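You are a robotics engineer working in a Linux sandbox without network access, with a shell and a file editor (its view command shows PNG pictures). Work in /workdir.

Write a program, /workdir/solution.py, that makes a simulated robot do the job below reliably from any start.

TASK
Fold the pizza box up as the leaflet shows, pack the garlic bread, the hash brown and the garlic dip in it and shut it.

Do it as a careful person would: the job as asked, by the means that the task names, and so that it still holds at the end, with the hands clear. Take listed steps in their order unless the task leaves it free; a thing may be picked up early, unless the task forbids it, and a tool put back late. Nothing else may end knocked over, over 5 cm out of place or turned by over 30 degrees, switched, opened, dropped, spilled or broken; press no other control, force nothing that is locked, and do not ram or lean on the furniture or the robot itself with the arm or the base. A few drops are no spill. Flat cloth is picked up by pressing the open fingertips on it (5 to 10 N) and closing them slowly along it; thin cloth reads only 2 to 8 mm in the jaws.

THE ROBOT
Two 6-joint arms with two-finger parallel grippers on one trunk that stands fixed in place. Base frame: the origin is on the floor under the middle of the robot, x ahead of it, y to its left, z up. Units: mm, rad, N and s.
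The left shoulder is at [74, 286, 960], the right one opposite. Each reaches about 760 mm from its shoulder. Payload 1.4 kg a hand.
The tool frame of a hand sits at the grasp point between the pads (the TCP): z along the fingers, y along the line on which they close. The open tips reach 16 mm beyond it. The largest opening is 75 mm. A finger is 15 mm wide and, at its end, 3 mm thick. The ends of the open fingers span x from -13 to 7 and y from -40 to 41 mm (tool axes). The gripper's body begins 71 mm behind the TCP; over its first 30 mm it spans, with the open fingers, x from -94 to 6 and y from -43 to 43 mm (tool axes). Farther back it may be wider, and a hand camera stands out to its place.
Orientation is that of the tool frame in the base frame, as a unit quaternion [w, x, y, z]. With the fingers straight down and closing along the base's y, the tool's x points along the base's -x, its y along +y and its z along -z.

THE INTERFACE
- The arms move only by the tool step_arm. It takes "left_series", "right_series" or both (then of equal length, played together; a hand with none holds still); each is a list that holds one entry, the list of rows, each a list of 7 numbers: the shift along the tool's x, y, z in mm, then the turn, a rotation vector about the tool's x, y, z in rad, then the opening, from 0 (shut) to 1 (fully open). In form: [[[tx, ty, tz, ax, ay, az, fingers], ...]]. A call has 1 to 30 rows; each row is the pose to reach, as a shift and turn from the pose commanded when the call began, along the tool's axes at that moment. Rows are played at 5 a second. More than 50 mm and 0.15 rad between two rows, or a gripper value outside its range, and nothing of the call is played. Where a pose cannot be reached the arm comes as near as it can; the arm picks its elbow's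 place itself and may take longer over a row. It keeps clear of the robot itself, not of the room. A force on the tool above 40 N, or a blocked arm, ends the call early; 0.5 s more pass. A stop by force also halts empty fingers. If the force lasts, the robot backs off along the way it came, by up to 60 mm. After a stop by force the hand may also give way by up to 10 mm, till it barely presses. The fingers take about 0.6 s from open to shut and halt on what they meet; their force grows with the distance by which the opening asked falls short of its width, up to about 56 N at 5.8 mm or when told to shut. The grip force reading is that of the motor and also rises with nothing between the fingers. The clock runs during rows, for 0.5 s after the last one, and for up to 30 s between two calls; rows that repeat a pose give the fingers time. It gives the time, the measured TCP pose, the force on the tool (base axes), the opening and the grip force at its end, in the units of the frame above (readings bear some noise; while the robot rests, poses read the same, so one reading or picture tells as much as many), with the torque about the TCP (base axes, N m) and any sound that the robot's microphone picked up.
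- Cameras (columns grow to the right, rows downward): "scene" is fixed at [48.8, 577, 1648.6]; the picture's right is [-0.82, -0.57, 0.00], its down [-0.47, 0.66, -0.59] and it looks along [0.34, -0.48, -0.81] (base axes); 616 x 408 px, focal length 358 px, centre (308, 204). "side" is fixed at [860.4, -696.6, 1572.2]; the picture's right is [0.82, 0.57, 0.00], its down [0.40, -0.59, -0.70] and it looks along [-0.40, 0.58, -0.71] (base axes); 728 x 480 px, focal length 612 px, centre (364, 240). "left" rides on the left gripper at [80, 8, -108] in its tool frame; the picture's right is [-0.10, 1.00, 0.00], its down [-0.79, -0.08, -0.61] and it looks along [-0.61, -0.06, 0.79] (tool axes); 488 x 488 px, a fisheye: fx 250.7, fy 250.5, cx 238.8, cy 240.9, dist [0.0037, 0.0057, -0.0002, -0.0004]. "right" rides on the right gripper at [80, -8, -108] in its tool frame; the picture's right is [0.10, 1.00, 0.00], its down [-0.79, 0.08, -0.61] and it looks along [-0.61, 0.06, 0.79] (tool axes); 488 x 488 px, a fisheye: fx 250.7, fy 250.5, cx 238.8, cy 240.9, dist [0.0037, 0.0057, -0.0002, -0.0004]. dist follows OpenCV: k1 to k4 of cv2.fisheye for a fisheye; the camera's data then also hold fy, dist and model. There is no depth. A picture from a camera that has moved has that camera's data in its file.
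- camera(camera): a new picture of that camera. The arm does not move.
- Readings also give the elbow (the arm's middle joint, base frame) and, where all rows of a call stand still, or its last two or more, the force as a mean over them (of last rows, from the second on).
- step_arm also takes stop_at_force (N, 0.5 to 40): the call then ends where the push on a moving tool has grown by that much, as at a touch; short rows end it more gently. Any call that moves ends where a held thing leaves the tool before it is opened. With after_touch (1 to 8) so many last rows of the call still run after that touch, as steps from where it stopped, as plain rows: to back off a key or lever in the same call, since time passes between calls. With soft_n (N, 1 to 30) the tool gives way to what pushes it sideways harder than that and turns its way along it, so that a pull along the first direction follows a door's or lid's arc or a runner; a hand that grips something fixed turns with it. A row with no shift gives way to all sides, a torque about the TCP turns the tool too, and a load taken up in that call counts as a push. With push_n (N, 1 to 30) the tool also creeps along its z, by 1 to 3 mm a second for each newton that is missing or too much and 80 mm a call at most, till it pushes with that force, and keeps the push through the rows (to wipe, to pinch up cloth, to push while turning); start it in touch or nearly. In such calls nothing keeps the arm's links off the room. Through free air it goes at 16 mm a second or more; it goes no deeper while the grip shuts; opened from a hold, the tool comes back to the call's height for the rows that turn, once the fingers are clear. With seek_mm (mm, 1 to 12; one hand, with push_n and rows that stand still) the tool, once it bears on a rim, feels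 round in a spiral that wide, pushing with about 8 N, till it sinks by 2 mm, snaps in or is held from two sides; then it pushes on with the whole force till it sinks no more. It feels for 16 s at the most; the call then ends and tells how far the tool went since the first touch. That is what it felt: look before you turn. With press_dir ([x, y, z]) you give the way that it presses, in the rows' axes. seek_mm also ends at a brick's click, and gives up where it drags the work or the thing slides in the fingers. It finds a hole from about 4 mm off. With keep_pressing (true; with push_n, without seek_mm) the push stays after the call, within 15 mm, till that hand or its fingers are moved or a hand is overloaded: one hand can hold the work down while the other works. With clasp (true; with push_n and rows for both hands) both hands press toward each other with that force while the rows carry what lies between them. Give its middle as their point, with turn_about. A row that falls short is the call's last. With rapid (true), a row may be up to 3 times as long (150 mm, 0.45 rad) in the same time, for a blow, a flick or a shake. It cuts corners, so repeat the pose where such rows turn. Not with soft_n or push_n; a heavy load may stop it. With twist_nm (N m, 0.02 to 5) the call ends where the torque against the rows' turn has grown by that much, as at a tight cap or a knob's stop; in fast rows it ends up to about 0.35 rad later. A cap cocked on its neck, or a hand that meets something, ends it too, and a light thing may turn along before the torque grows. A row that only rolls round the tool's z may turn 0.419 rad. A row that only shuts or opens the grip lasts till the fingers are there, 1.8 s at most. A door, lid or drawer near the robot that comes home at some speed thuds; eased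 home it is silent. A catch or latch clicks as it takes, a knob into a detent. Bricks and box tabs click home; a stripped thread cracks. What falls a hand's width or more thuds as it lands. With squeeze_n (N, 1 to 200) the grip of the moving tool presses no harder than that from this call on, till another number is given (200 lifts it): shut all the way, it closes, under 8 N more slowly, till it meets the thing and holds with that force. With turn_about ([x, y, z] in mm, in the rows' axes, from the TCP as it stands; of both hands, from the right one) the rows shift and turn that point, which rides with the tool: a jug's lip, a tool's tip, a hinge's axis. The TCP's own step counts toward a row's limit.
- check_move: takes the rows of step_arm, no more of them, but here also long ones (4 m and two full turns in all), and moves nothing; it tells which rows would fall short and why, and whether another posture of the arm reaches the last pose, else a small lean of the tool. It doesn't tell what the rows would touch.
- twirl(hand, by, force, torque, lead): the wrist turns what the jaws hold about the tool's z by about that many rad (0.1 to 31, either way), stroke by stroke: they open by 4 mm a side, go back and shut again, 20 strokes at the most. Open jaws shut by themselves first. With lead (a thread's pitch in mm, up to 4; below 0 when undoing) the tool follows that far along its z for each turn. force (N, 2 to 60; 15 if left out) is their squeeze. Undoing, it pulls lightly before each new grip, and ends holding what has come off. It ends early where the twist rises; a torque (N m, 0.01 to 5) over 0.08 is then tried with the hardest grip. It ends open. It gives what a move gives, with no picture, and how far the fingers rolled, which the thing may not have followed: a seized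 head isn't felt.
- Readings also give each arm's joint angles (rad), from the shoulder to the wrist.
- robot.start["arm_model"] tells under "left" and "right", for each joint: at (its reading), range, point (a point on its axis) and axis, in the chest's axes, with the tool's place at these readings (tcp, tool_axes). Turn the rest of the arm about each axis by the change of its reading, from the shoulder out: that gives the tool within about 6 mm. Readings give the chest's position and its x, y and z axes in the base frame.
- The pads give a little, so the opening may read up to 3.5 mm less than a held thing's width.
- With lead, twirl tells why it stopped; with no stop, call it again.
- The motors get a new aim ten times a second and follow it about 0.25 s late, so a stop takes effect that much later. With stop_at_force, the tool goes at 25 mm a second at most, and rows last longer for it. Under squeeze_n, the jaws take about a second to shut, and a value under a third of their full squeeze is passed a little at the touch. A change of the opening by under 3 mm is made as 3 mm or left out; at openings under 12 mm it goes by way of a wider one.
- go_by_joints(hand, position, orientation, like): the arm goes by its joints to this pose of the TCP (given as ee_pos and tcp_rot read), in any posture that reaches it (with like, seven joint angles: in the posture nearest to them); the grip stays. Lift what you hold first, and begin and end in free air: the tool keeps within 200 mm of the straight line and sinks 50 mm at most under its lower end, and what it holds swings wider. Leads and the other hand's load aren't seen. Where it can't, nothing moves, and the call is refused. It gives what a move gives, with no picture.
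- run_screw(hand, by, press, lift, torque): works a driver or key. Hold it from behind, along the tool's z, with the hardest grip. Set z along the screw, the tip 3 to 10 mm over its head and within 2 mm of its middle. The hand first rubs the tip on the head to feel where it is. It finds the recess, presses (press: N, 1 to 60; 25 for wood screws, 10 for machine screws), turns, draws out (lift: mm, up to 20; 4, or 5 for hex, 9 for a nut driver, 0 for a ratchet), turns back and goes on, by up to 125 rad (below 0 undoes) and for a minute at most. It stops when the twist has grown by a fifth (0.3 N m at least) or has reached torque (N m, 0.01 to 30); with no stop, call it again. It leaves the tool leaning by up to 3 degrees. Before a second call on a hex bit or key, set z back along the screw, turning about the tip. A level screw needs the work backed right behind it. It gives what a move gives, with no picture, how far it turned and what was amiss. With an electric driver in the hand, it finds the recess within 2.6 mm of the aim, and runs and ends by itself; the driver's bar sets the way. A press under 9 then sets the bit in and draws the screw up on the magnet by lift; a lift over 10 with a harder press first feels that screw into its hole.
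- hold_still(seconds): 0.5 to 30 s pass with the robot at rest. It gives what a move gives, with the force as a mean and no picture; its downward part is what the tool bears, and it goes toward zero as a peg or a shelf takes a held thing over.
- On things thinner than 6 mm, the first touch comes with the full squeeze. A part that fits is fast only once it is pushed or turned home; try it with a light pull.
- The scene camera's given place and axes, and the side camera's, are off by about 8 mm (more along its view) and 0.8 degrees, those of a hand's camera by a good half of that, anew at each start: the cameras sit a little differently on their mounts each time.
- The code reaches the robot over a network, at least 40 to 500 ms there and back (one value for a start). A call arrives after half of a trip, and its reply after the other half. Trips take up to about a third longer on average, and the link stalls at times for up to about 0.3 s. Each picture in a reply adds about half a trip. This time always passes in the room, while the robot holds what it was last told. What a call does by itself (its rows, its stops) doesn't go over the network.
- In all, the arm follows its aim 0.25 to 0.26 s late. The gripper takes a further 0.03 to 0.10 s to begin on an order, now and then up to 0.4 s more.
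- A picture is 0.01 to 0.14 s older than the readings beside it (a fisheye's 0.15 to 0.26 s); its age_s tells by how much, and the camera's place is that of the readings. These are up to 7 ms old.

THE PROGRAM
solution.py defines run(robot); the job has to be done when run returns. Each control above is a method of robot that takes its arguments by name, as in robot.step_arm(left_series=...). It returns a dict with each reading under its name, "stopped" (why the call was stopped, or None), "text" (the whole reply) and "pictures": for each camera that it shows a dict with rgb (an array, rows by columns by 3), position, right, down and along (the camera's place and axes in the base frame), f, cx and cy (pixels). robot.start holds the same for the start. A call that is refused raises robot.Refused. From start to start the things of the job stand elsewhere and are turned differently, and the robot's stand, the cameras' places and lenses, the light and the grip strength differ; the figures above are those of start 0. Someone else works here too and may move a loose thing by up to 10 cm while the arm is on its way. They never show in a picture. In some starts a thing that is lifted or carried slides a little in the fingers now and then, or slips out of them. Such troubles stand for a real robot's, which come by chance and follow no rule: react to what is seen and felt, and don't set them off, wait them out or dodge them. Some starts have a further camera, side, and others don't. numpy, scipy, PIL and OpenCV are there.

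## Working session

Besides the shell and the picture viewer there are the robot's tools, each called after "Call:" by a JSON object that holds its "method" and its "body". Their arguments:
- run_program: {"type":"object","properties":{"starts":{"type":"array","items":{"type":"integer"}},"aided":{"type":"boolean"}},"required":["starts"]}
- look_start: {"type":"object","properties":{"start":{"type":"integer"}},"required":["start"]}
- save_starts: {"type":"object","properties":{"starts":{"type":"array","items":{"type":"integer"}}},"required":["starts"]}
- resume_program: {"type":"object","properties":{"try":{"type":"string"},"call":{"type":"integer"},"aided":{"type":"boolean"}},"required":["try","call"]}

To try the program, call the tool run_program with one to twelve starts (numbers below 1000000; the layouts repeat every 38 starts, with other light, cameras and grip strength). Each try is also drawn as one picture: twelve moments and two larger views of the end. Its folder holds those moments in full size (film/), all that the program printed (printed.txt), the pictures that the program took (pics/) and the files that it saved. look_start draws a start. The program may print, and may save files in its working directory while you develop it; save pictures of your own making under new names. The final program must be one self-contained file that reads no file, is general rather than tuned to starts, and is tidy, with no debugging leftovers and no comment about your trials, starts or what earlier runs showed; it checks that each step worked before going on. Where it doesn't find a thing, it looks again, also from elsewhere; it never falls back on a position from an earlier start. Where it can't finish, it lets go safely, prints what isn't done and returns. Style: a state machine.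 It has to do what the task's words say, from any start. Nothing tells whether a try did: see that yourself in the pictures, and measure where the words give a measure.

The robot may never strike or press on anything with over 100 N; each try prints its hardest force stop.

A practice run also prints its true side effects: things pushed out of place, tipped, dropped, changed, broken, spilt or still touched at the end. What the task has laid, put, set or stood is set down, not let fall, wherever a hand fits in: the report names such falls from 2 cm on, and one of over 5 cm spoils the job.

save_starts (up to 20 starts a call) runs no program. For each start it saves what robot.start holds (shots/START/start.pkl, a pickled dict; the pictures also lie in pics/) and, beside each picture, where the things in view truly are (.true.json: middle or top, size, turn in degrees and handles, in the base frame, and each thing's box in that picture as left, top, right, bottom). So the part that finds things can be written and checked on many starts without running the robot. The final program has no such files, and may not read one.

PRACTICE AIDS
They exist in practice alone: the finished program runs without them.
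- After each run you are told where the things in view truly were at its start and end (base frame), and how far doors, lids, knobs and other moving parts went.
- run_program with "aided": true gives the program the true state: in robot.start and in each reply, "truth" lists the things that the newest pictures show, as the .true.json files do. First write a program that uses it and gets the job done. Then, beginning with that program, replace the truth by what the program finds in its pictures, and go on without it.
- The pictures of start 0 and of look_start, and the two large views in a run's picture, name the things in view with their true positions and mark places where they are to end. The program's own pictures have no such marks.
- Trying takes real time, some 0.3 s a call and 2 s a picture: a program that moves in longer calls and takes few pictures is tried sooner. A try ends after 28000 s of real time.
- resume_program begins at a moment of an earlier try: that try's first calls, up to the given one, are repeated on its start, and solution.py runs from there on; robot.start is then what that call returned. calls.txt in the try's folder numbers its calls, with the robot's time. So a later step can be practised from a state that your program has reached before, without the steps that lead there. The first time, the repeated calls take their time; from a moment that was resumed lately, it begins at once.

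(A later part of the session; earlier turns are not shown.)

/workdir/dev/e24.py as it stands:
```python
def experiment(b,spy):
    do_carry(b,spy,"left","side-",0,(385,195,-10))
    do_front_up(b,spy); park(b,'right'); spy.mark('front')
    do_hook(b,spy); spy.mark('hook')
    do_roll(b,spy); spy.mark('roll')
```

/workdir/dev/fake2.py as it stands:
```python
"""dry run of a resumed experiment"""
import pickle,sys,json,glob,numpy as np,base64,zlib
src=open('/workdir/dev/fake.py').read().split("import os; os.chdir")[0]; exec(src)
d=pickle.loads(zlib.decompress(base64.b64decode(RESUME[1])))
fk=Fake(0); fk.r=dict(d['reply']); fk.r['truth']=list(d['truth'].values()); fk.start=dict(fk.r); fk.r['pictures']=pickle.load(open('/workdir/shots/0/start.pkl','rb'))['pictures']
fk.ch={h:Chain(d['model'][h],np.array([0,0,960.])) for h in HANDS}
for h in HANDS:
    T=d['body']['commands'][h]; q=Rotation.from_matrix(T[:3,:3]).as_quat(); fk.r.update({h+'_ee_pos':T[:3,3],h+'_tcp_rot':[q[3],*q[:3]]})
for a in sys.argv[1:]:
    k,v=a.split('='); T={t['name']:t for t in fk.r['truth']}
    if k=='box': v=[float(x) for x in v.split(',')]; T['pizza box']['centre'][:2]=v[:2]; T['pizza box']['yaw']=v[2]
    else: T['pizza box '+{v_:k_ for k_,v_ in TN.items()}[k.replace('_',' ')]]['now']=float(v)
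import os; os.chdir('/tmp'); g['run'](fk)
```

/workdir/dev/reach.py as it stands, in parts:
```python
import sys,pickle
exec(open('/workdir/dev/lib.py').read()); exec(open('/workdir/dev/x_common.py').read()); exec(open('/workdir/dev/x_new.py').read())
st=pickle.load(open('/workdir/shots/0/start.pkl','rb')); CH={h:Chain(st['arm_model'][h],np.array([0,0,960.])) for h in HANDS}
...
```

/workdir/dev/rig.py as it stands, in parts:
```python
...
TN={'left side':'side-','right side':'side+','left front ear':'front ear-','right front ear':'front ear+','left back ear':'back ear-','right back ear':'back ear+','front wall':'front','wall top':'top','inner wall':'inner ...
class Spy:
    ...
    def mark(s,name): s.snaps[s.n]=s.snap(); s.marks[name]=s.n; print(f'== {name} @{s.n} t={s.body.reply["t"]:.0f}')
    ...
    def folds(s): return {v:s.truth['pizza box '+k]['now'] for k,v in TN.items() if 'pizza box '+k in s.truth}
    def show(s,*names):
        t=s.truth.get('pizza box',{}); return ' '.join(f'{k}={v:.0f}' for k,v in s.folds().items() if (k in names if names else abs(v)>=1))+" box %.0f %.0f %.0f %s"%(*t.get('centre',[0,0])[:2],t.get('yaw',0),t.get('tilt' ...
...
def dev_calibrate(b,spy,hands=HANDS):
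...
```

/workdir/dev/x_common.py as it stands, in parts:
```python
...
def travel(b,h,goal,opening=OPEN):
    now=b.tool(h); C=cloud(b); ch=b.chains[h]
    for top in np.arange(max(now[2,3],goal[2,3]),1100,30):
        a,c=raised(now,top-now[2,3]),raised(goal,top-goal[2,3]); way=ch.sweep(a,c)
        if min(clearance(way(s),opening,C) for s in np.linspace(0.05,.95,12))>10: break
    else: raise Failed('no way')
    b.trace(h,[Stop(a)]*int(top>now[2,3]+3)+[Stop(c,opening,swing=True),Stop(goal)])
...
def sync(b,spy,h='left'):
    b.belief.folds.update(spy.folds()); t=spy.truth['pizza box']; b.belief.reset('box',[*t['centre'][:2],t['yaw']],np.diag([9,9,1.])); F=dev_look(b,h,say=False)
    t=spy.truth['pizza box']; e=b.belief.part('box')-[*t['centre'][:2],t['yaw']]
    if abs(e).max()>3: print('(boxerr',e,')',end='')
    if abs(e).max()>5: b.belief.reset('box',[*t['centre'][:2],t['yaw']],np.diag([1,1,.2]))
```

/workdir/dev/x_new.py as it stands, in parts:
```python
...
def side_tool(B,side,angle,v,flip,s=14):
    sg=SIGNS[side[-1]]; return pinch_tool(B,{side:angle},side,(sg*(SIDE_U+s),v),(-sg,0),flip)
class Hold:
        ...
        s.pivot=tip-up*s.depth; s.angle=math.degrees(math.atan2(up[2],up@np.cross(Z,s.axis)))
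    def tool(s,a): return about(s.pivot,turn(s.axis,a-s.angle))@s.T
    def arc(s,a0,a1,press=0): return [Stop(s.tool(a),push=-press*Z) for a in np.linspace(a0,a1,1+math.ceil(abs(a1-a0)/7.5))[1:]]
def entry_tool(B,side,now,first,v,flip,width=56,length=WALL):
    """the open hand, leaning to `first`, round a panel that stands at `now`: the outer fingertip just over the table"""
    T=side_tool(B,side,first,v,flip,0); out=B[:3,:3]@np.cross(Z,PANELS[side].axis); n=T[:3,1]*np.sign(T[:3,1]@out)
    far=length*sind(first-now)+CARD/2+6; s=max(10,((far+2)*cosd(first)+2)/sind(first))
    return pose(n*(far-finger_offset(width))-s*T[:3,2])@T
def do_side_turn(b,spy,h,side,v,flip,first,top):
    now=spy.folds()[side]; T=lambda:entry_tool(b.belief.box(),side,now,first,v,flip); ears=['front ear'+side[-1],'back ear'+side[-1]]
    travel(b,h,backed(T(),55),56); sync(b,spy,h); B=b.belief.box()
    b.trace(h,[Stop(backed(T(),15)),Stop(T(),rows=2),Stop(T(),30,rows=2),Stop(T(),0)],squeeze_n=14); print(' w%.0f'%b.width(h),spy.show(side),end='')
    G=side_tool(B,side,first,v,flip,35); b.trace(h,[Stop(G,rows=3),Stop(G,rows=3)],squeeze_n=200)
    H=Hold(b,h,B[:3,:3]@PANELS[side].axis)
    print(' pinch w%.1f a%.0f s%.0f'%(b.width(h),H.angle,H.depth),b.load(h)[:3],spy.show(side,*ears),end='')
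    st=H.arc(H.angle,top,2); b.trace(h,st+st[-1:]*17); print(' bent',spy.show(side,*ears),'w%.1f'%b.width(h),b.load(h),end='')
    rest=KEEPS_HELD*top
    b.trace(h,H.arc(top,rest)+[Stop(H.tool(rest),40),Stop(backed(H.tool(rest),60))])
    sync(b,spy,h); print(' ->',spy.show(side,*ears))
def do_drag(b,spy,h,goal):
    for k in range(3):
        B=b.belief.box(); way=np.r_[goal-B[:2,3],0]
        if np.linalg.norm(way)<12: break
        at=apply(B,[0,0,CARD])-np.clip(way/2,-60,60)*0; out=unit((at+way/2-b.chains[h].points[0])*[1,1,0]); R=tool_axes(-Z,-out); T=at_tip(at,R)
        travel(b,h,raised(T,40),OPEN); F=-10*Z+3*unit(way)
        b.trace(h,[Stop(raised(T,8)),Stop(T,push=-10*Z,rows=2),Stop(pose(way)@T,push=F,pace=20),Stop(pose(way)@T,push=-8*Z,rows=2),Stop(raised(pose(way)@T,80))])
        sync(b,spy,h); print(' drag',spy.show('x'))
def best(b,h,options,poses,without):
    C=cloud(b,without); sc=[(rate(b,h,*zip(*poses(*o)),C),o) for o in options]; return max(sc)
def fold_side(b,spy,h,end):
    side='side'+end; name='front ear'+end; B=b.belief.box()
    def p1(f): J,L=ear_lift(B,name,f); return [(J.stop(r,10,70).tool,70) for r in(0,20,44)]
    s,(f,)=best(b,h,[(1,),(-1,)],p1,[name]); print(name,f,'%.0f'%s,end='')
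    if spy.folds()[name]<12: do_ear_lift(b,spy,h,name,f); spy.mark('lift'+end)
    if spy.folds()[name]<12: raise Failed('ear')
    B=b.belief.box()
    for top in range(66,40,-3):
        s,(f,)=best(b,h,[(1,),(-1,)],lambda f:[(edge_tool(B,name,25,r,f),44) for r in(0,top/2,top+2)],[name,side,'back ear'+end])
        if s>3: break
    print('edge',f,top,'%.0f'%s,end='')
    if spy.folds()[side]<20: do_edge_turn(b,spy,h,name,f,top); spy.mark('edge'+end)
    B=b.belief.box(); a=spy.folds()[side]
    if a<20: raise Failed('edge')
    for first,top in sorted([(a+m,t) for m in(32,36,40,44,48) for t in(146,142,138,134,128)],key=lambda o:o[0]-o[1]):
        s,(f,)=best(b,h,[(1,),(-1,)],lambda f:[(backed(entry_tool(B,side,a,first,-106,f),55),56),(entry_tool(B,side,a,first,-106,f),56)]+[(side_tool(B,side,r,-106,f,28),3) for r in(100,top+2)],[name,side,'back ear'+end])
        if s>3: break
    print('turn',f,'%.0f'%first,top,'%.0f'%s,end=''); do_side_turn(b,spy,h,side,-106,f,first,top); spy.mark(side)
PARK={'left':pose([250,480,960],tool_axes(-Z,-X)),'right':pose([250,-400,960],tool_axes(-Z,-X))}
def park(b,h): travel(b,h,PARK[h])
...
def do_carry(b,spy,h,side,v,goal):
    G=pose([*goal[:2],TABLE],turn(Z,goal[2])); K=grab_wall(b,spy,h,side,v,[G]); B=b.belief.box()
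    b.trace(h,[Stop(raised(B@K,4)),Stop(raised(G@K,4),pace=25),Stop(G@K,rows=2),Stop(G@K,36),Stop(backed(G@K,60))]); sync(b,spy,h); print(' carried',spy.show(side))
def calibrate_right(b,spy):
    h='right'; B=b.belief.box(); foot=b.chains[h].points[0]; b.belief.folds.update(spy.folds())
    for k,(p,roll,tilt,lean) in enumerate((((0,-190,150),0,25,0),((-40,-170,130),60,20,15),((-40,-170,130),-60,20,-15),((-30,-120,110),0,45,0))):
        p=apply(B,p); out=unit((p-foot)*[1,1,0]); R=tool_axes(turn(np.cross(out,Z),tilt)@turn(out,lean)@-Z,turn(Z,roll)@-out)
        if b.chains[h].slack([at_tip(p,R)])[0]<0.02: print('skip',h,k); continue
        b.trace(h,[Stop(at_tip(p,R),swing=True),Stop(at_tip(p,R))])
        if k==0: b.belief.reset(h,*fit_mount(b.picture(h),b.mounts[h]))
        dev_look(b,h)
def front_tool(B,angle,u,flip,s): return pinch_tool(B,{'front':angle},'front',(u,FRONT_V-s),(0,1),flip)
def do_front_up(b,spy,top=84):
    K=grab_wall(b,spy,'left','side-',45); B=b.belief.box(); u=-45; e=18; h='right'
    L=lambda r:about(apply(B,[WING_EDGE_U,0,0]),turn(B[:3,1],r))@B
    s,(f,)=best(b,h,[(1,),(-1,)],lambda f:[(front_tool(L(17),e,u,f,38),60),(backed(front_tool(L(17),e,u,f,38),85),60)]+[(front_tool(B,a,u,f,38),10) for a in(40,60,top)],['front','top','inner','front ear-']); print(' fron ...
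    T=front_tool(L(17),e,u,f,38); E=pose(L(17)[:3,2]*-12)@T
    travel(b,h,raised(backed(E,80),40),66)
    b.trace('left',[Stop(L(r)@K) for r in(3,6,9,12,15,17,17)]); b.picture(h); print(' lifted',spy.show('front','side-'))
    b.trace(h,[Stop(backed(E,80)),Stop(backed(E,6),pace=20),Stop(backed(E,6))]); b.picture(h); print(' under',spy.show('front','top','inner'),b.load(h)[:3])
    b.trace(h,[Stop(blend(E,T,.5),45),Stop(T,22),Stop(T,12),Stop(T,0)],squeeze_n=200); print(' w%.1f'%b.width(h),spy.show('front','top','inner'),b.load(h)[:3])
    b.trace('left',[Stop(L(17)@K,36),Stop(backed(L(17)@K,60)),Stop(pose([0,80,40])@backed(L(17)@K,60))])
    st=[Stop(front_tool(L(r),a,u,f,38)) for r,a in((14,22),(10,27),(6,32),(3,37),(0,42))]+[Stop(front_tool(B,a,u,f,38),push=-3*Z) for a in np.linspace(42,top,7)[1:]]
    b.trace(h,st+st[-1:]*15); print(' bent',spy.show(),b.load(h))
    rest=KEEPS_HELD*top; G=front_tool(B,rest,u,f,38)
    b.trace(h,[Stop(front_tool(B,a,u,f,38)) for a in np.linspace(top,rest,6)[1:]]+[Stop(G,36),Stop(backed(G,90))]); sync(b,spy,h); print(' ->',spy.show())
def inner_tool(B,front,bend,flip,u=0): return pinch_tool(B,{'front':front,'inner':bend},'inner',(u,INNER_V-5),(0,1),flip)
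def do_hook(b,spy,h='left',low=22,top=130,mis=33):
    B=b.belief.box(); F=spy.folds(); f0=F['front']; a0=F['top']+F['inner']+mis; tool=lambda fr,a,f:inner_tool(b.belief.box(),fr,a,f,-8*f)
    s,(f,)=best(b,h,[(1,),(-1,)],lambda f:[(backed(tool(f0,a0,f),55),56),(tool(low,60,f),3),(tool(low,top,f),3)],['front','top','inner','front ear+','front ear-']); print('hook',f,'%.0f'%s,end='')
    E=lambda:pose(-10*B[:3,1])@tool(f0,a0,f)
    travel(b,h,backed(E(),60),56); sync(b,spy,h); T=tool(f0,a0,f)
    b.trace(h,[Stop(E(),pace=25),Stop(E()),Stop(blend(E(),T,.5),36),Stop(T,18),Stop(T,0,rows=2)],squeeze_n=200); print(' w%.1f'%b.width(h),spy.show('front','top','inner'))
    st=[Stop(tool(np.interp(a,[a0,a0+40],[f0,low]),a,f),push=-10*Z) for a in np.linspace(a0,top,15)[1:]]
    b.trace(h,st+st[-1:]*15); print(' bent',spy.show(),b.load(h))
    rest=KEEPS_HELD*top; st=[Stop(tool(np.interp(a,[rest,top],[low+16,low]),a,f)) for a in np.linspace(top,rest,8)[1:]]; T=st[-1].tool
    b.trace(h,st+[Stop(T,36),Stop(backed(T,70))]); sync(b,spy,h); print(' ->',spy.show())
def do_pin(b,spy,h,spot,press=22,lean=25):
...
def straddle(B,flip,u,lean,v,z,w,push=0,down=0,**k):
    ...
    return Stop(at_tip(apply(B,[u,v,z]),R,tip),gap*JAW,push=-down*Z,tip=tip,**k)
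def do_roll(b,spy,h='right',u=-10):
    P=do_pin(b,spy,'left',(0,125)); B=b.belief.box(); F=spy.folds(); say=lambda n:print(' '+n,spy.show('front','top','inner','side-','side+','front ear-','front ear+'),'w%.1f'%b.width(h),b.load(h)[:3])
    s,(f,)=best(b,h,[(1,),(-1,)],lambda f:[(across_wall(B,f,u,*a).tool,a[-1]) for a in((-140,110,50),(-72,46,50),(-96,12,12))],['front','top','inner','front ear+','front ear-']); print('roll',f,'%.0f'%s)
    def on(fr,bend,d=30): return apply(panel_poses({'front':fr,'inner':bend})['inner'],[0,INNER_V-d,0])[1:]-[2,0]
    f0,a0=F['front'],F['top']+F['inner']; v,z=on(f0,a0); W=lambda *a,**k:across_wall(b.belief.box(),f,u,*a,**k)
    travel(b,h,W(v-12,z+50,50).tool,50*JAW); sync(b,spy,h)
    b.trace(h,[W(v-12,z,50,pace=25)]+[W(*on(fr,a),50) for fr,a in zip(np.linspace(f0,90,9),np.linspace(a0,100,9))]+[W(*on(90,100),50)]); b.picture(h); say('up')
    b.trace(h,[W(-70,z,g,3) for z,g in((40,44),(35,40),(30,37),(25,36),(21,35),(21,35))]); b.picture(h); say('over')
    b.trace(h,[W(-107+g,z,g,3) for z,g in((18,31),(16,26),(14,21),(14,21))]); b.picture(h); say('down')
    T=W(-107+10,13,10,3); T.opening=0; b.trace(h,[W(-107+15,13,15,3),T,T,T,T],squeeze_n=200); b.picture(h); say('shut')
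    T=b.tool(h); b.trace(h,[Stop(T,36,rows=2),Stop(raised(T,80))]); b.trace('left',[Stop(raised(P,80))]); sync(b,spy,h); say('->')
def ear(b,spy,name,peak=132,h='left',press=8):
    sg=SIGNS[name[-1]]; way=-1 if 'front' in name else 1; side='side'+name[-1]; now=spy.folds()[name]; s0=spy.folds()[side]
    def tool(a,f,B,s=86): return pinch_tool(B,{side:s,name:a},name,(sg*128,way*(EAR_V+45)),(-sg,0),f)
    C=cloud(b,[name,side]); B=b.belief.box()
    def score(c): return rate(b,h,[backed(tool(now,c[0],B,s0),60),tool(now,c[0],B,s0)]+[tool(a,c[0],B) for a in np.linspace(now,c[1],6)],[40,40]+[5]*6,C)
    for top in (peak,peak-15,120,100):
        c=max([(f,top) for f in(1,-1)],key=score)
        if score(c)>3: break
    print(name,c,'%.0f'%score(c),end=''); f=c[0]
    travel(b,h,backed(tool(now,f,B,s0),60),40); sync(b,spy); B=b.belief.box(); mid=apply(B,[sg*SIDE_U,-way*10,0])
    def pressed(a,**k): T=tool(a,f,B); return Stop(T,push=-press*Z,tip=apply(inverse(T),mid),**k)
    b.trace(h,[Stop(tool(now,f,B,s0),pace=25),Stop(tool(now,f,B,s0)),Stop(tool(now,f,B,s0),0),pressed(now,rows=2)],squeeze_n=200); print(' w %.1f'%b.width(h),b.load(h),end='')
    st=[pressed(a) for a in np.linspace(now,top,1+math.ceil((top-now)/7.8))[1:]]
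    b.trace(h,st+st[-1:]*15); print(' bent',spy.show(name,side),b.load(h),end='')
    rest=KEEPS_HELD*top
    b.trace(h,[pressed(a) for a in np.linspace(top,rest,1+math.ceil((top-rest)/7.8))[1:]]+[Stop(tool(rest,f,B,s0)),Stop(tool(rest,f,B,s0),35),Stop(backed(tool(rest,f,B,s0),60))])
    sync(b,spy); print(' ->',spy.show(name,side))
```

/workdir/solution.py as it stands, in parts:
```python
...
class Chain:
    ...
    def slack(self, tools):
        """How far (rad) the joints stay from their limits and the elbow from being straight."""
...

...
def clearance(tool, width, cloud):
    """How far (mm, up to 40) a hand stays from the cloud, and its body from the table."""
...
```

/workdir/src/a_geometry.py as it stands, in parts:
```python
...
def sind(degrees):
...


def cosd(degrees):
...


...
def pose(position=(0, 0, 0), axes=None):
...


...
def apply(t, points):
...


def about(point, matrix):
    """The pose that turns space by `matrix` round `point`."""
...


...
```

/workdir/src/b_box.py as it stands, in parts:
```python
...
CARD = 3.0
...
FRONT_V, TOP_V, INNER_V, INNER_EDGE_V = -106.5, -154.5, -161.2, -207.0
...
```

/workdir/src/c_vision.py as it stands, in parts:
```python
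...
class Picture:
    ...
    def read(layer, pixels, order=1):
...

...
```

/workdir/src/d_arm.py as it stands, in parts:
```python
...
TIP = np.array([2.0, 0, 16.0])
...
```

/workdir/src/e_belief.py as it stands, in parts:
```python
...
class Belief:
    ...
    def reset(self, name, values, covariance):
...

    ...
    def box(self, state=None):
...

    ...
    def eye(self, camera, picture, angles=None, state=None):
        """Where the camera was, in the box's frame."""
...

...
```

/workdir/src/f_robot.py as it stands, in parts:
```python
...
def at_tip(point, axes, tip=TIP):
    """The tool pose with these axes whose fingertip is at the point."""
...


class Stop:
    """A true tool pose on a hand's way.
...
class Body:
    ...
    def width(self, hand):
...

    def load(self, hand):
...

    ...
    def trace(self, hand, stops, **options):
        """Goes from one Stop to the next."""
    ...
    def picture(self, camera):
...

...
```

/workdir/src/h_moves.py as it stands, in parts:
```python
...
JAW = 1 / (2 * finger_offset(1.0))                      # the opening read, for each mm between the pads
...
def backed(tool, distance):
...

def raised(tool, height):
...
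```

Call:
{"method": "resume_program", "body": {"try": "036_start35", "call": 99, "aided": true}}

```text
start 35: the program ran to its end; ended at 287 s after 17 calls; force stops 0; side effects: none; picture: runs/037_start35/film.png
truly, at the start (base frame, mm): pizza box middle [405.0, 235.0, 741.0], turned -11.0 degrees; garlic bread middle [444.0, -226.0, 760.0], turned -170.0 degrees; pizza box inside top [406.0, 237.0, 743.0], turned -11.0 degrees; hash brown middle [444.0, -136.0, 759.0], turned -180.0 degrees; garlic dip middle [415.0, -56.0, 764.0], turned -162.0 degrees; pizza box left front ear middle [257.0, 129.0, 741.0], turned to -0.0 degrees (shut 90.0, open 0.0); pizza box front wall middle [380.0, 107.0, 741.0], turned to -0.0 degrees (shut 90.0, open 0.0); pizza box wall top middle [375.0, 80.0, 741.0], turned to 0.0 degrees (shut 90.0, open 0.0); pizza box inner wall middle [370.0, 53.0, 741.0], turned to 0.0 degrees (shut 90.0, open 0.0); pizza box left side middle [282.0, 259.0, 741.0], turned to 0.0 degrees (shut 90.0, open 0.0); pizza box right front ear middle [503.0, 81.0, 741.0], turned to -0.0 degrees (shut 90.0, open 0.0); order board middle [435.0, -142.0, 745.0], turned -174.0 degrees; pizza box right side middle [529.0, 211.0, 741.0], turned to 0.0 degrees (shut 90.0, open 0.0); pizza box left back ear middle [307.0, 387.0, 741.0], turned to 0.0 degrees (shut 90.0, open 0.0); pizza box back wall middle [431.0, 363.0, 741.0], turned to -0.0 degrees (shut 90.0, open 0.0); pizza box right back ear middle [554.0, 339.0, 741.0], turned to 0.0 degrees (shut 90.0, open 0.0)
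truly, at the end (base frame, mm): pizza box middle [391.0, 214.0, 742.0], turned -6.0 degrees; garlic bread middle [442.0, -239.0, 760.0], turned -170.0 degrees; pizza box inside top [391.0, 216.0, 743.0], turned -6.0 degrees; hash brown middle [442.0, -149.0, 759.0], turned -180.0 degrees; garlic dip middle [414.0, -68.0, 764.0], turned -162.0 degrees; pizza box inner wall middle [374.0, 50.0, 795.0], turned to 1.0 degrees (shut 90.0, open 0.0); pizza box wall top middle [376.0, 70.0, 776.0], turned to 1.1 degrees (shut 90.0, open 0.0); pizza box left front ear middle [297.0, 113.0, 773.0], turned to 75.9 degrees (shut 90.0, open 0.0); pizza box front wall middle [378.0, 90.0, 758.0], turned to 41.8 degrees (shut 90.0, open 0.0); pizza box right front ear middle [461.0, 92.0, 772.0], turned to 69.3 degrees (shut 90.0, open 0.0); pizza box left back ear middle [319.0, 333.0, 773.0], turned to 74.6 degrees (shut 90.0, open 0.0); pizza box left side middle [282.0, 226.0, 764.0], turned to 71.2 degrees (shut 90.0, open 0.0); pizza box back wall middle [405.0, 344.0, 741.0], turned to -0.0 degrees (shut 90.0, open 0.0); order board middle [433.0, -155.0, 745.0], turned -174.0 degrees; pizza box right side middle [499.0, 202.0, 765.0], turned to 73.4 degrees (shut 90.0, open 0.0); pizza box right back ear middle [486.0, 315.0, 772.0], turned to 74.3 degrees (shut 90.0, open 0.0)
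truly, parts that move: pizza box left front ear turns from 90 (shut) to 0 (open) degrees: -0 at the start, -0 to 85.6 on the way, 75.9 at the end; pizza box front wall turns from 90 (shut) to 0 (open) degrees: -0 at the start, -0 to 79.5 on the way, 41.8 at the end; pizza box wall top turns from 90 (shut) to 0 (open) degrees: 0 at the start, 0 to 4.2 on the way, 1.1 at the end; pizza box inner wall turns from 90 (shut) to 0 (open) degrees: 0 at the start, 0 to 1.1 on the way, 1 at the end; pizza box left side turns from 90 (shut) to 0 (open) degrees: 0 at the start, 0 to 89.4 on the way, 71.2 at the end; pizza box right front ear turns from 90 (shut) to 0 (open) degrees: -0 at the start, -0 to 86 on the way, 69.3 at the end; pizza box right side turns from 90 (shut) to 0 (open) degrees: 0 at the start, 0 to 87.2 on the way, 73.4 at the end; pizza box left back ear turns from 90 (shut) to 0 (open) degrees: 0 at the start, 0 to 131.7 on the way, 74.6 at the end
grab side- 1 17 w2.2 carried side-=75 box 384 205 -7 
grab side- 1 13 w2.2 front -1 6
 lifted side-=77 front=1 box 394 205 -6 18
 under front=1 top=0 inner=0 box 394 205 -6 18 [ 0.3 -0.5 -0.3]
 w2.5 front=17 top=3 inner=1 box 394 206 -6 18 [ 0.2 -0.6  0.3]
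 bent side-=71 side+=73 front ear-=86 front ear+=86 back ear-=75 back ear+=74 front=80 top=4 inner=1 box 390 213 -6  [-0.6 -1.7  7.5  0.1 -0.   0.1]
FAILED the right arm stopped: right hand out of reach, approached as far as the arm can: row 8 (row 8: joint 6 at its end (1 is at the shoulder); short by 47.0 mm and 0.017 rad)
```

```bash
cd /workdir; python3 - <<'E'
s=open('dev/x_new.py').read()
s=s.replace("+[(front_tool(B,a,u,f,38),10) for a in(40,60,top)]","+[(front_tool(B,a,u,f,38),10) for a in(40,60,top)]+[(backed(front_tool(B,50,u,f,38),90),36)]")
open('dev/x_new.py','w').write(s)
E
sed -i 's/(385,195,-10)/(385,245,-8)/; s/    do_roll/    do_carry(b,spy,"left","side-",0,(380,165,-5)); spy.mark("carry")\n    do_roll/' dev/e24.py; cat dev/e24.py
dev/mk dev/e24.py 036_start35 99; python3 dev/fake2.py box=385,245,-8 front=45 | grep -E "grab|front |hook|LIM|roll"
```

```text
def experiment(b,spy):
    do_carry(b,spy,"left","side-",0,(385,245,-8))
    do_front_up(b,spy); park(b,'right'); spy.mark('front')
    do_hook(b,spy); spy.mark('hook')
    do_carry(b,spy,"left","side-",0,(380,165,-5)); spy.mark("carry")
    do_roll(b,spy); spy.mark('roll')
grab side- 1 11 w0.0 carried side-=75 box 385 245 -8 
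grab side- -1 15 w0.0 front -1 9
 bent side-=75 side+=81 front ear-=74 front ear+=69 back ear-=75 back ear+=74 front=45 box 385 245 -8  [ 0.5 -0.8  0.6 -0.  -0.  -0. ]
 -> side-=75 side+=81 front ear-=74 front ear+=69 back ear-=75 back ear+=74 front=45 box 385 245 -8 
== front @114 t=292
hook 1 10 w0.0 front=45 top=-0 inner=0 box 385 245 -8 
 bent side-=75 side+=81 front ear-=74 front ear+=69 back ear-=75 back ear+=74 front=45 box 385 245 -8  [-0.7 -0.4 -0.1  0.  -0.   0. ]
 -> side-=75 side+=81 front ear-=74 front ear+=69 back ear-=75 back ear+=74 front=45 box 385 245 -8 
== hook @118 t=307
grab side- -1 9 w0.0 carried side-=75 box 385 245 -8 
roll 1 6
 up side-=75 side+=81 front ear-=74 front ear+=69 front=45 top=-0 inner=0 box 385 245 -8  w48.5 [ 0.5 -0.8  0.6]
 over side-=75 side+=81 front ear-=74 front ear+=69 front=45 top=-0 inner=0 box 385 245 -8  w34.0 [ 0.5 -0.8  0.6]
 down side-=75 side+=81 front ear-=74 front ear+=69 front=45 top=-0 inner=0 box 385 245 -8  w20.4 [ 0.5 -0.8  0.6]
 shut side-=75 side+=81 front ear-=74 front ear+=69 front=45 top=-0 inner=0 box 385 245 -8  w0.0 [ 0.5 -0.8  0.6]
 -> side-=75 side+=81 front ear-=74 front ear+=69 front=45 top=-0 inner=0 box 385 245 -8  w36.0 [ 0.5 -0.8  0.6]
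== roll @134 t=340
```

Call:
{"method": "resume_program", "body": {"try": "036_start35", "call": 99, "aided": true}}

```text
start 35: the program ran to its end; ended at 352 s after 45 calls; force stops 0; side effects: none; picture: runs/038_start35/film.png
truly, at the start (base frame, mm): pizza box middle [405.0, 235.0, 741.0], turned -11.0 degrees; garlic bread middle [444.0, -226.0, 760.0], turned -170.0 degrees; pizza box inside top [406.0, 237.0, 743.0], turned -11.0 degrees; hash brown middle [444.0, -136.0, 759.0], turned -180.0 degrees; garlic dip middle [415.0, -56.0, 764.0], turned -162.0 degrees; pizza box left front ear middle [257.0, 129.0, 741.0], turned to -0.0 degrees (shut 90.0, open 0.0); pizza box front wall middle [380.0, 107.0, 741.0], turned to -0.0 degrees (shut 90.0, open 0.0); pizza box wall top middle [375.0, 80.0, 741.0], turned to 0.0 degrees (shut 90.0, open 0.0); pizza box inner wall middle [370.0, 53.0, 741.0], turned to 0.0 degrees (shut 90.0, open 0.0); pizza box left side middle [282.0, 259.0, 741.0], turned to 0.0 degrees (shut 90.0, open 0.0); pizza box right front ear middle [503.0, 81.0, 741.0], turned to -0.0 degrees (shut 90.0, open 0.0); order board middle [435.0, -142.0, 745.0], turned -174.0 degrees; pizza box right side middle [529.0, 211.0, 741.0], turned to 0.0 degrees (shut 90.0, open 0.0); pizza box left back ear middle [307.0, 387.0, 741.0], turned to 0.0 degrees (shut 90.0, open 0.0); pizza box back wall middle [431.0, 363.0, 741.0], turned to -0.0 degrees (shut 90.0, open 0.0); pizza box right back ear middle [554.0, 339.0, 741.0], turned to 0.0 degrees (shut 90.0, open 0.0)
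truly, at the end (base frame, mm): pizza box middle [381.0, 166.0, 742.0], turned -5.0 degrees; garlic bread middle [444.0, -226.0, 760.0], turned -170.0 degrees; pizza box inside top [381.0, 167.0, 743.0], turned -5.0 degrees; hash brown middle [444.0, -136.0, 759.0], turned -180.0 degrees; garlic dip middle [415.0, -56.0, 764.0], turned -162.0 degrees; pizza box inner wall middle [370.0, 42.0, 802.0], turned to 77.2 degrees (shut 90.0, open 0.0); pizza box back wall middle [392.0, 296.0, 742.0], turned to -0.0 degrees (shut 90.0, open 0.0); pizza box right back ear middle [470.0, 269.0, 769.0], turned to 74.6 degrees (shut 90.0, open 0.0); pizza box left back ear middle [308.0, 283.0, 771.0], turned to 74.4 degrees (shut 90.0, open 0.0); pizza box wall top middle [369.0, 28.0, 782.0], turned to 4.5 degrees (shut 90.0, open 0.0); pizza box front wall middle [370.0, 44.0, 760.0], turned to 51.7 degrees (shut 90.0, open 0.0); pizza box left front ear middle [291.0, 64.0, 772.0], turned to 78.5 degrees (shut 90.0, open 0.0); pizza box right front ear middle [448.0, 51.0, 770.0], turned to 80.5 degrees (shut 90.0, open 0.0); pizza box lid middle [403.0, 421.0, 741.0], turned to 0.0 degrees (shut 90.0, open 0.0); pizza box left side middle [273.0, 175.0, 765.0], turned to 74.7 degrees (shut 90.0, open 0.0); pizza box right side middle [486.0, 156.0, 765.0], turned to 81.2 degrees (shut 90.0, open 0.0)
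truly, parts that move: pizza box left front ear turns from 90 (shut) to 0 (open) degrees: -0 at the start, -0 to 134.2 on the way, 78.5 at the end; pizza box front wall turns from 90 (shut) to 0 (open) degrees: -0 at the start, -0 to 91.9 on the way, 51.7 at the end; pizza box wall top turns from 90 (shut) to 0 (open) degrees: 0 at the start, -2.6 to 16.6 on the way, 4.5 at the end; pizza box inner wall turns from 90 (shut) to 0 (open) degrees: 0 at the start, 0 to 136.4 on the way, 77.2 at the end; pizza box left side turns from 90 (shut) to 0 (open) degrees: 0 at the start, 0 to 89.8 on the way, 74.7 at the end; pizza box right front ear turns from 90 (shut) to 0 (open) degrees: -0 at the start, -0 to 138.2 on the way, 80.5 at the end; pizza box right side turns from 90 (shut) to 0 (open) degrees: 0 at the start, 0 to 91 on the way, 81.2 at the end; pizza box left back ear turns from 90 (shut) to 0 (open) degrees: 0 at the start, 0 to 74.8 on the way, 74.4 at the end
grab side- 1 11 w2.2 carried side-=75 box 384 245 -7 
grab side- -1 14 w2.2 front -1 6
 lifted side-=78 front=1 box 393 244 -7 17
 under front=1 top=-0 inner=0 box 393 244 -7 17 [-0.3 -0.9 -0.9]
 w2.5 front=16 top=3 inner=1 box 393 244 -7 18 [-0.2 -0.8 -0.7]
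 bent side-=71 side+=74 front ear-=86 front ear+=86 back ear-=75 back ear+=74 front=80 top=4 inner=1 box 389 251 -7  [-0.3 -2.3  6.4  0.1  0.1  0.1]
 -> side-=71 side+=74 front ear-=76 front ear+=70 back ear-=75 back ear+=74 front=42 top=1 inner=1 box 389 252 -7 
== front @118 t=298
hook 1 13 w2.2 front=38 top=17 inner=20 box 390 258 -7 
 bent side-=71 side+=73 front ear-=76 front ear+=76 back ear-=74 back ear+=74 top=11 inner=136 wing+=1 box 393 264 -6  [-1.7  1.2  7.8  0.   0.1  0.1]
 -> side-=71 side+=73 front ear-=76 front ear+=69 back ear-=74 back ear+=74 front=22 top=5 inner=77 wing+=1 box 392 257 -7 
== hook @124 t=315
grab side- -1 6 w2.2 carried side-=75 box 381 165 -5 
== carry @129 t=326
pin 9[-2.8  0.1 28.7]
roll -1 36
 up side-=77 side+=76 front ear-=112 front ear+=116 front=78 top=7 inner=93 box 381 165 -5  w48.7 [ 0.6 -2.7  6.3]
 over side-=89 side+=90 front ear-=134 front ear+=138 front=92 top=8 inner=92 box 381 165 -5  w35.6 [ 1.4 -4.7 29.4]
 down side-=89 side+=90 front ear-=133 front ear+=137 front=92 top=-2 inner=103 box 381 165 -5  w31.4 [ 4.3 -5.6 37.4]
 shut side-=90 side+=91 front ear-=132 front ear+=137 front=92 top=-3 inner=104 box 381 165 -5  w29.1 [ 3.8 -4.4 39.3]
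 -> side-=75 side+=81 front ear-=78 front ear+=80 front=52 top=4 inner=77 box 381 166 -5  w35.8 [-0.4  0.4 -0.5]
== roll @144 t=352
```

```bash
cd /workdir
python3 - <<'E'
s=open('dev/x_new.py').read()
s=s.replace('''def entry_tool(''','''    def pressing(s,a,lean,gap,press=0,**k):
        """the outer fingertip on the panel, which stands at `a`; the hand at `lean`"""
        T=s.tool(a); outer=-np.sign(T[:3,1]@np.cross(s.axis,-T[:3,2])); spot=apply(T,TIP+outer*Y*CARD/2); tip=TIP+outer*Y*gap/2
        return Stop(at_tip(spot,s.tool(lean)[:3,:3],tip),gap*JAW,push=-press*Z,tip=tip,**k)
def entry_tool(''')
a=s.index("    st=H.arc(H.angle,top,2); b.trace(h,st+st[-1:]*17); print(' bent',spy.show(side,*ears)"); z=s.index('def do_drag')
s=s[:a]+'''    b.trace(h,H.arc(H.angle,top,2)+[Stop(H.tool(top),push=-4*Z)]); print(' bent',spy.show(side,*ears),'w%.1f'%b.width(h),b.load(h),end='')
    P=H.pressing; st=[P(top+2,top-7,14,5),P(top+5,top-14,18,6),P(top+8,top-21,21,7),P(156,112,22,8),P(162,105,22,9),P(168,98,22,10),P(174,92,22,12)]
    b.trace(h,st+st[-1:]*12); print('\\n pressed',spy.show(side,*ears),'w%.1f'%b.width(h),b.load(h)[:3],end='')
    b.trace(h,[P(a,92,22,p) for a,p in((165,6),(150,4),(135,2),(120,0),(105,0),(90,0),(80,0))]+[Stop(raised(P(80,92,22).tool,60))])
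    sync(b,spy,h); print(' ->',spy.show(side,*ears))
'''+s[z:]
s=s.replace("-106,f","-80,f").replace("side,-106,f","side,-80,f").replace("for t in(146,142,138,134,128)","for t in(146,142,138)")
s=s.replace("low=22,top=130,mis=33","low=32,top=124,mis=33").replace("a,f),push=-10*Z) for a in np.linspace(a0,top,15)","a,f),push=-3*Z) for a in np.linspace(a0,top,15)").replace("[low+16,low]","[low+10,low]")
a=s.index('def do_roll'); z=s.index('def ear(')
s=s[:a]+'''def do_roll(b,spy,h='right',u=-10,lean=48):
    P=do_pin(b,spy,'left',(0,125)); B=b.belief.box(); f0=spy.folds()['front']; say=lambda n:print(' '+n,spy.show('front','top','inner','side-','side+','front ear-','front ear+'),'w%.1f'%b.width(h),b.load(h)[:3])
    def at(f,a,push,w=64,gap=0):
        v,z=FRONT_V-36*cosd(a)-1.5*sind(a),1.5+36*sind(a)-1.5*cosd(a); d=max(0,18*sind(90-lean-a))+gap
        return straddle(b.belief.box(),f,u,lean,v-d*cosd(lean),max(4,z-d*sind(lean)),w,push)
    s,(f,)=best(b,h,[(1,),(-1,)],lambda f:[(backed(at(f,f0,0,gap=6).tool,70),64),(at(f,f0,0,gap=6).tool,64)]+[(straddle(B,f,u,*a).tool,a[-1]) for a in((lean,-108,36,60),(-3,-108,16,30),(-3,-108,96,30))],['front','top','inner','front ear+','front ear-']); print('roll',f,'%.0f'%s)
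    travel(b,h,backed(at(f,f0,0,gap=6).tool,70),64); sync(b,spy,h); B=b.belief.box(); T=at(f,f0,0,gap=6).tool
    b.trace(h,[Stop(T,pace=25)]+[at(f,a,np.interp(a,[f0,90],[1,7])) for a in np.linspace(f0,90,8)]+[at(f,90,7),at(f,90,7,44),at(f,90,7,44)]); b.picture(h); say('up')
    b.trace(h,[straddle(B,f,u,l,-108,z,w,7,d) for l,z,w,d in((41,37,43,0),(34,37,42,1),(27,37,41,2),(20,37,40,3),(13,36,39,4),(6,34,38,5),(0,31,37,5),(0,31,37,5))],squeeze_n=200); b.picture(h); say('over')
    b.trace(h,[straddle(B,f,u,l,-108,z,w,p,d) for l,z,w,p,d in((0,25,36,6,5),(0,20,35,5,5),(0,17,30,4,5),(-1,15,24,3,5),(-1,15,24,3,5))]); b.picture(h); say('down')
    b.trace(h,[straddle(B,f,u,l,-108,z,w,p,d) for l,z,w,p,d in((-2,14,18,2,4),(-2,14,10,1,4))]+[Stop(straddle(B,f,u,-2,-108,14,10).tool,0,push=-4*Z,rows=4)]); b.picture(h); say('shut')
    T=b.tool(h); b.trace(h,[Stop(T,40),Stop(raised(T,80))]); b.trace('left',[Stop(raised(P,80))]); sync(b,spy,h); say('->')
'''+s[z:]
s=s.replace("def tool(a,f,B,s=86)","s0=min(s0,95)\n    def tool(a,f,B,s=86)")
s=s.replace("    s0=min","    s0=min")
open('dev/x_new.py','w').write(s)
E
cat > dev/e25.py <<'E'
def experiment(b,spy):
    dev_calibrate(b,spy,['left']); spy.mark('cal')
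    do_drag(b,spy,'left',np.array([355,300.])); spy.mark('drag')
    fold_side(b,spy,'left','+')
    do_carry(b,spy,"left","side+",0,(405,330,0)); spy.mark('carry')
    fold_side(b,spy,'left','-')
    do_carry(b,spy,"left","side-",0,(385,255,-4)); spy.mark('carry')
    for e in('front ear+','front ear-','back ear+','back ear-'): ear(b,spy,e)
    spy.mark('ears')
    park(b,'left'); calibrate_right(b,spy); park(b,'right'); spy.mark('calr')
    do_carry(b,spy,"left","side-",0,(385,245,-8))
    do_front_up(b,spy); park(b,'right'); spy.mark('front')
    do_hook(b,spy); spy.mark('hook')
    do_carry(b,spy,"left","side-",0,(380,175,-5)); spy.mark("carry")
    do_roll(b,spy); spy.mark('roll')
E
cat > dev/e26.py <<'E'
def experiment(b,spy):
    T=spy.truth
    def put(x,y,a): T['pizza box']['centre'][:2]=x,y; T['pizza box']['yaw']=a; b.belief.reset('box',[x,y,a],np.eye(3))
    def fold(**k):
        for n,v in k.items(): T['pizza box '+{v_:k_ for k_,v_ in TN.items()}[n]]['now']=v; b.belief.folds[n]=v
    dev_calibrate(b,spy,['left'])
    put(355,300,-5); fold(**{'front ear+':20,'side+':28}); fold_side(b,spy,'left','+'); fold(**{'front ear+':0,'side+':95})
    do_carry(b,spy,"left","side+",0,(405,330,0)); put(405,330,0)
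    fold(**{'front ear-':20,'side-':28}); fold_side(b,spy,'left','-'); fold(**{'front ear-':0,'side-':95})
    do_carry(b,spy,"left","side-",0,(385,255,-4)); put(385,255,-4)
    for e in('front ear+','front ear-','back ear+','back ear-'): ear(b,spy,e); fold(**{e:75})
    put(380,175,-5); fold(front=40,inner=72); do_roll(b,spy)
E
dev/mk dev/e26.py; python3 dev/fake.py 35 | cut -c1-60
```

```text
box [405. 235. -11.]  box 405 235 -11 
front ear+ 1 -4edge -1 60 4turn -1 76 142 12 w0 side+=28 box
 pressed side+=28 front ear+=20 back ear+=0 box 355 300 -5  
== side+ @11 t=30
grab side+ -1 40 w0.0 carried side+=95 box 355 300 -5 
front ear- 1 -0edge -1 48 8turn -1 76 138 -3 w0 side-=28 box
 pressed side-=28 front ear-=20 back ear-=0 box 405 330 0  w
== side- @20 t=55
grab side- -1 30 w0.0 carried side-=95 box 405 330 0 
front ear+ (1, 132) 19 w 0.0 [ 0.7  0.2  0.3 -0.   0.   0. ]
front ear- (1, 132) 34 w 0.0 [ 0.7  0.2  0.3 -0.   0.   0. ]
back ear+ (-1, 132) 29 w 0.0 [ 0.7  0.2  0.3 -0.   0.   0. ]
back ear- (-1, 132) 40 w 0.0 [ 0.7  0.2  0.3 -0.   0.   0. ]
pin 6[0.7 0.2 0.3]
roll -1 -10
 up side-=95 side+=95 front ear-=75 front ear+=75 front=40 t
 over side-=95 side+=95 front ear-=75 front ear+=75 front=40
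 down side-=95 side+=95 front ear-=75 front ear+=75 front=40
 shut side-=95 side+=95 front ear-=75 front ear+=75 front=40
 -> side-=95 side+=95 front ear-=75 front ear+=75 front=40 t
```

```bash
cd /workdir; python3 - <<'E'
s=open('dev/x_new.py').read()
s=s.replace("for o in options]; return max(sc)","for o in options]\n    if max(sc)[0]<3 and globals().get('WHY'): print('\\n  why',max(sc)[1],[(round(b.chains[h].slack([t])[0]*100),round(clearance(t,w,C))) for t,w in poses(*max(sc)[1])])\n    return max(sc)")
open('dev/x_new.py','w').write(s)
E
dev/mk dev/e26.py; echo WHY=1 >> solution.py; python3 dev/fake.py 35 | grep -E "why|roll" | cut -c1-160 | tail -12
```

```text
  why (-1,) [(-7, 13), (-10, 26), (47, 40), (-22, 16)]
  why (1,) [(-2, 8), (-3, 26), (67, 40), (-6, 31)]
  why (-1,) [(-7, 13), (-10, 26), (47, 40), (-13, 24)]
  why (-1,) [(1, 21), (-3, 30), (47, 40), (-22, 16)]
  why (1,) [(5, 13), (2, 26), (67, 40), (-6, 31)]
  why (-1,) [(1, 21), (-3, 30), (47, 40), (-13, 24)]
  why (-1,) [(8, 30), (4, 37), (47, 40), (-22, 16)]
  why (-1,) [(1, 21), (-3, 30), (47, 40), (-3, 31)]
  why (-1,) [(8, 30), (4, 37), (47, 40), (-13, 24)]
  why (-1,) [(8, 30), (4, 37), (47, 40), (-3, 31)]
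  why (-1,) [(55, 31), (61, 5), (65, 32), (25, 38), (-10, 40)]
roll -1 -10
```

```bash
cd /workdir; python3 - <<'E'
s=open('dev/x_new.py').read()
s=s.replace("    def tool(s,a): return about(","    def slid(s,way): s.T=pose(way)@s.T; s.pivot=s.pivot+way\n    def tool(s,a): return about(")
s=s.replace("def do_side_turn(b,spy,h,side,v,flip,first,top):","def do_side_turn(b,spy,h,side,v,flip,first,top,dx=0):")
s=s.replace("    b.trace(h,H.arc(H.angle,top,2)+[Stop(H.tool(top),push=-4*Z)]);","    st=H.arc(H.angle,top,2)\n    for k,o in enumerate(st): o.tool=pose(X*dx*min(1,1.4*(k+1)/len(st)))@o.tool\n    H.slid(X*dx); b.trace(h,st+[Stop(H.tool(top),push=-4*Z)]);")
s=s.replace("for first,top in sorted([(a+m,t) for m in(32,36,40,44,48) for t in(146,142,138)],key=lambda o:o[0]-o[1]):","for first,top,dx in sorted([(a+m,t,d) for m in(32,36,40,44,48) for t in(144,140) for d in(0,-25,-50)],key=lambda o:o[0]-o[1]-o[2]/10):")
s=s.replace("[(side_tool(B,side,r,-80,f,28),3) for r in(100,top+2)]","[(pose(X*dx)@side_tool(B,side,r,-80,f,35),3) for r in(100,top+2)]")
s=s.replace("print('turn',f,'%.0f'%first,top,'%.0f'%s,end=''); do_side_turn(b,spy,h,side,-80,f,first,top)","print('turn',f,'%.0f'%first,top,dx,'%.0f'%s,end=''); do_side_turn(b,spy,h,side,-80,f,first,top,dx)")
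s=s.replace("(-3,-108,96,30)","(-3,-108,60,30)").replace("b.trace(h,[Stop(T,40),Stop(raised(T,80))]); b.trace('left'","b.trace(h,[Stop(T,40),Stop(raised(T,48)),Stop(pose([-30,-50,75])@T)]); b.trace('left'")
open('dev/x_new.py','w').write(s)
E
sed -i 's/(380,175,-5)/(378,165,-5)/; s/put(380,175,-5)/put(378,165,-5)/; s/(405,330,0)/(415,330,0)/g' dev/e25.py dev/e26.py
dev/mk dev/e26.py; python3 dev/fake.py 35 | grep -E "turn|roll|LIM" | cut -c1-100; dev/mk dev/e25.py
```

```text
front ear+ 1 -4edge -1 60 4turn -1 76 144 0 8 w0 side+=28 box 355 300 -5  pinch w0.0 a76 s35 [0.7 0.
front ear- 1 -0edge -1 48 4turn -1 76 140 -50 5 w0 side-=28 box 415 330 0  pinch w0.0 a76 s35 [0.7 0
roll -1 3
```

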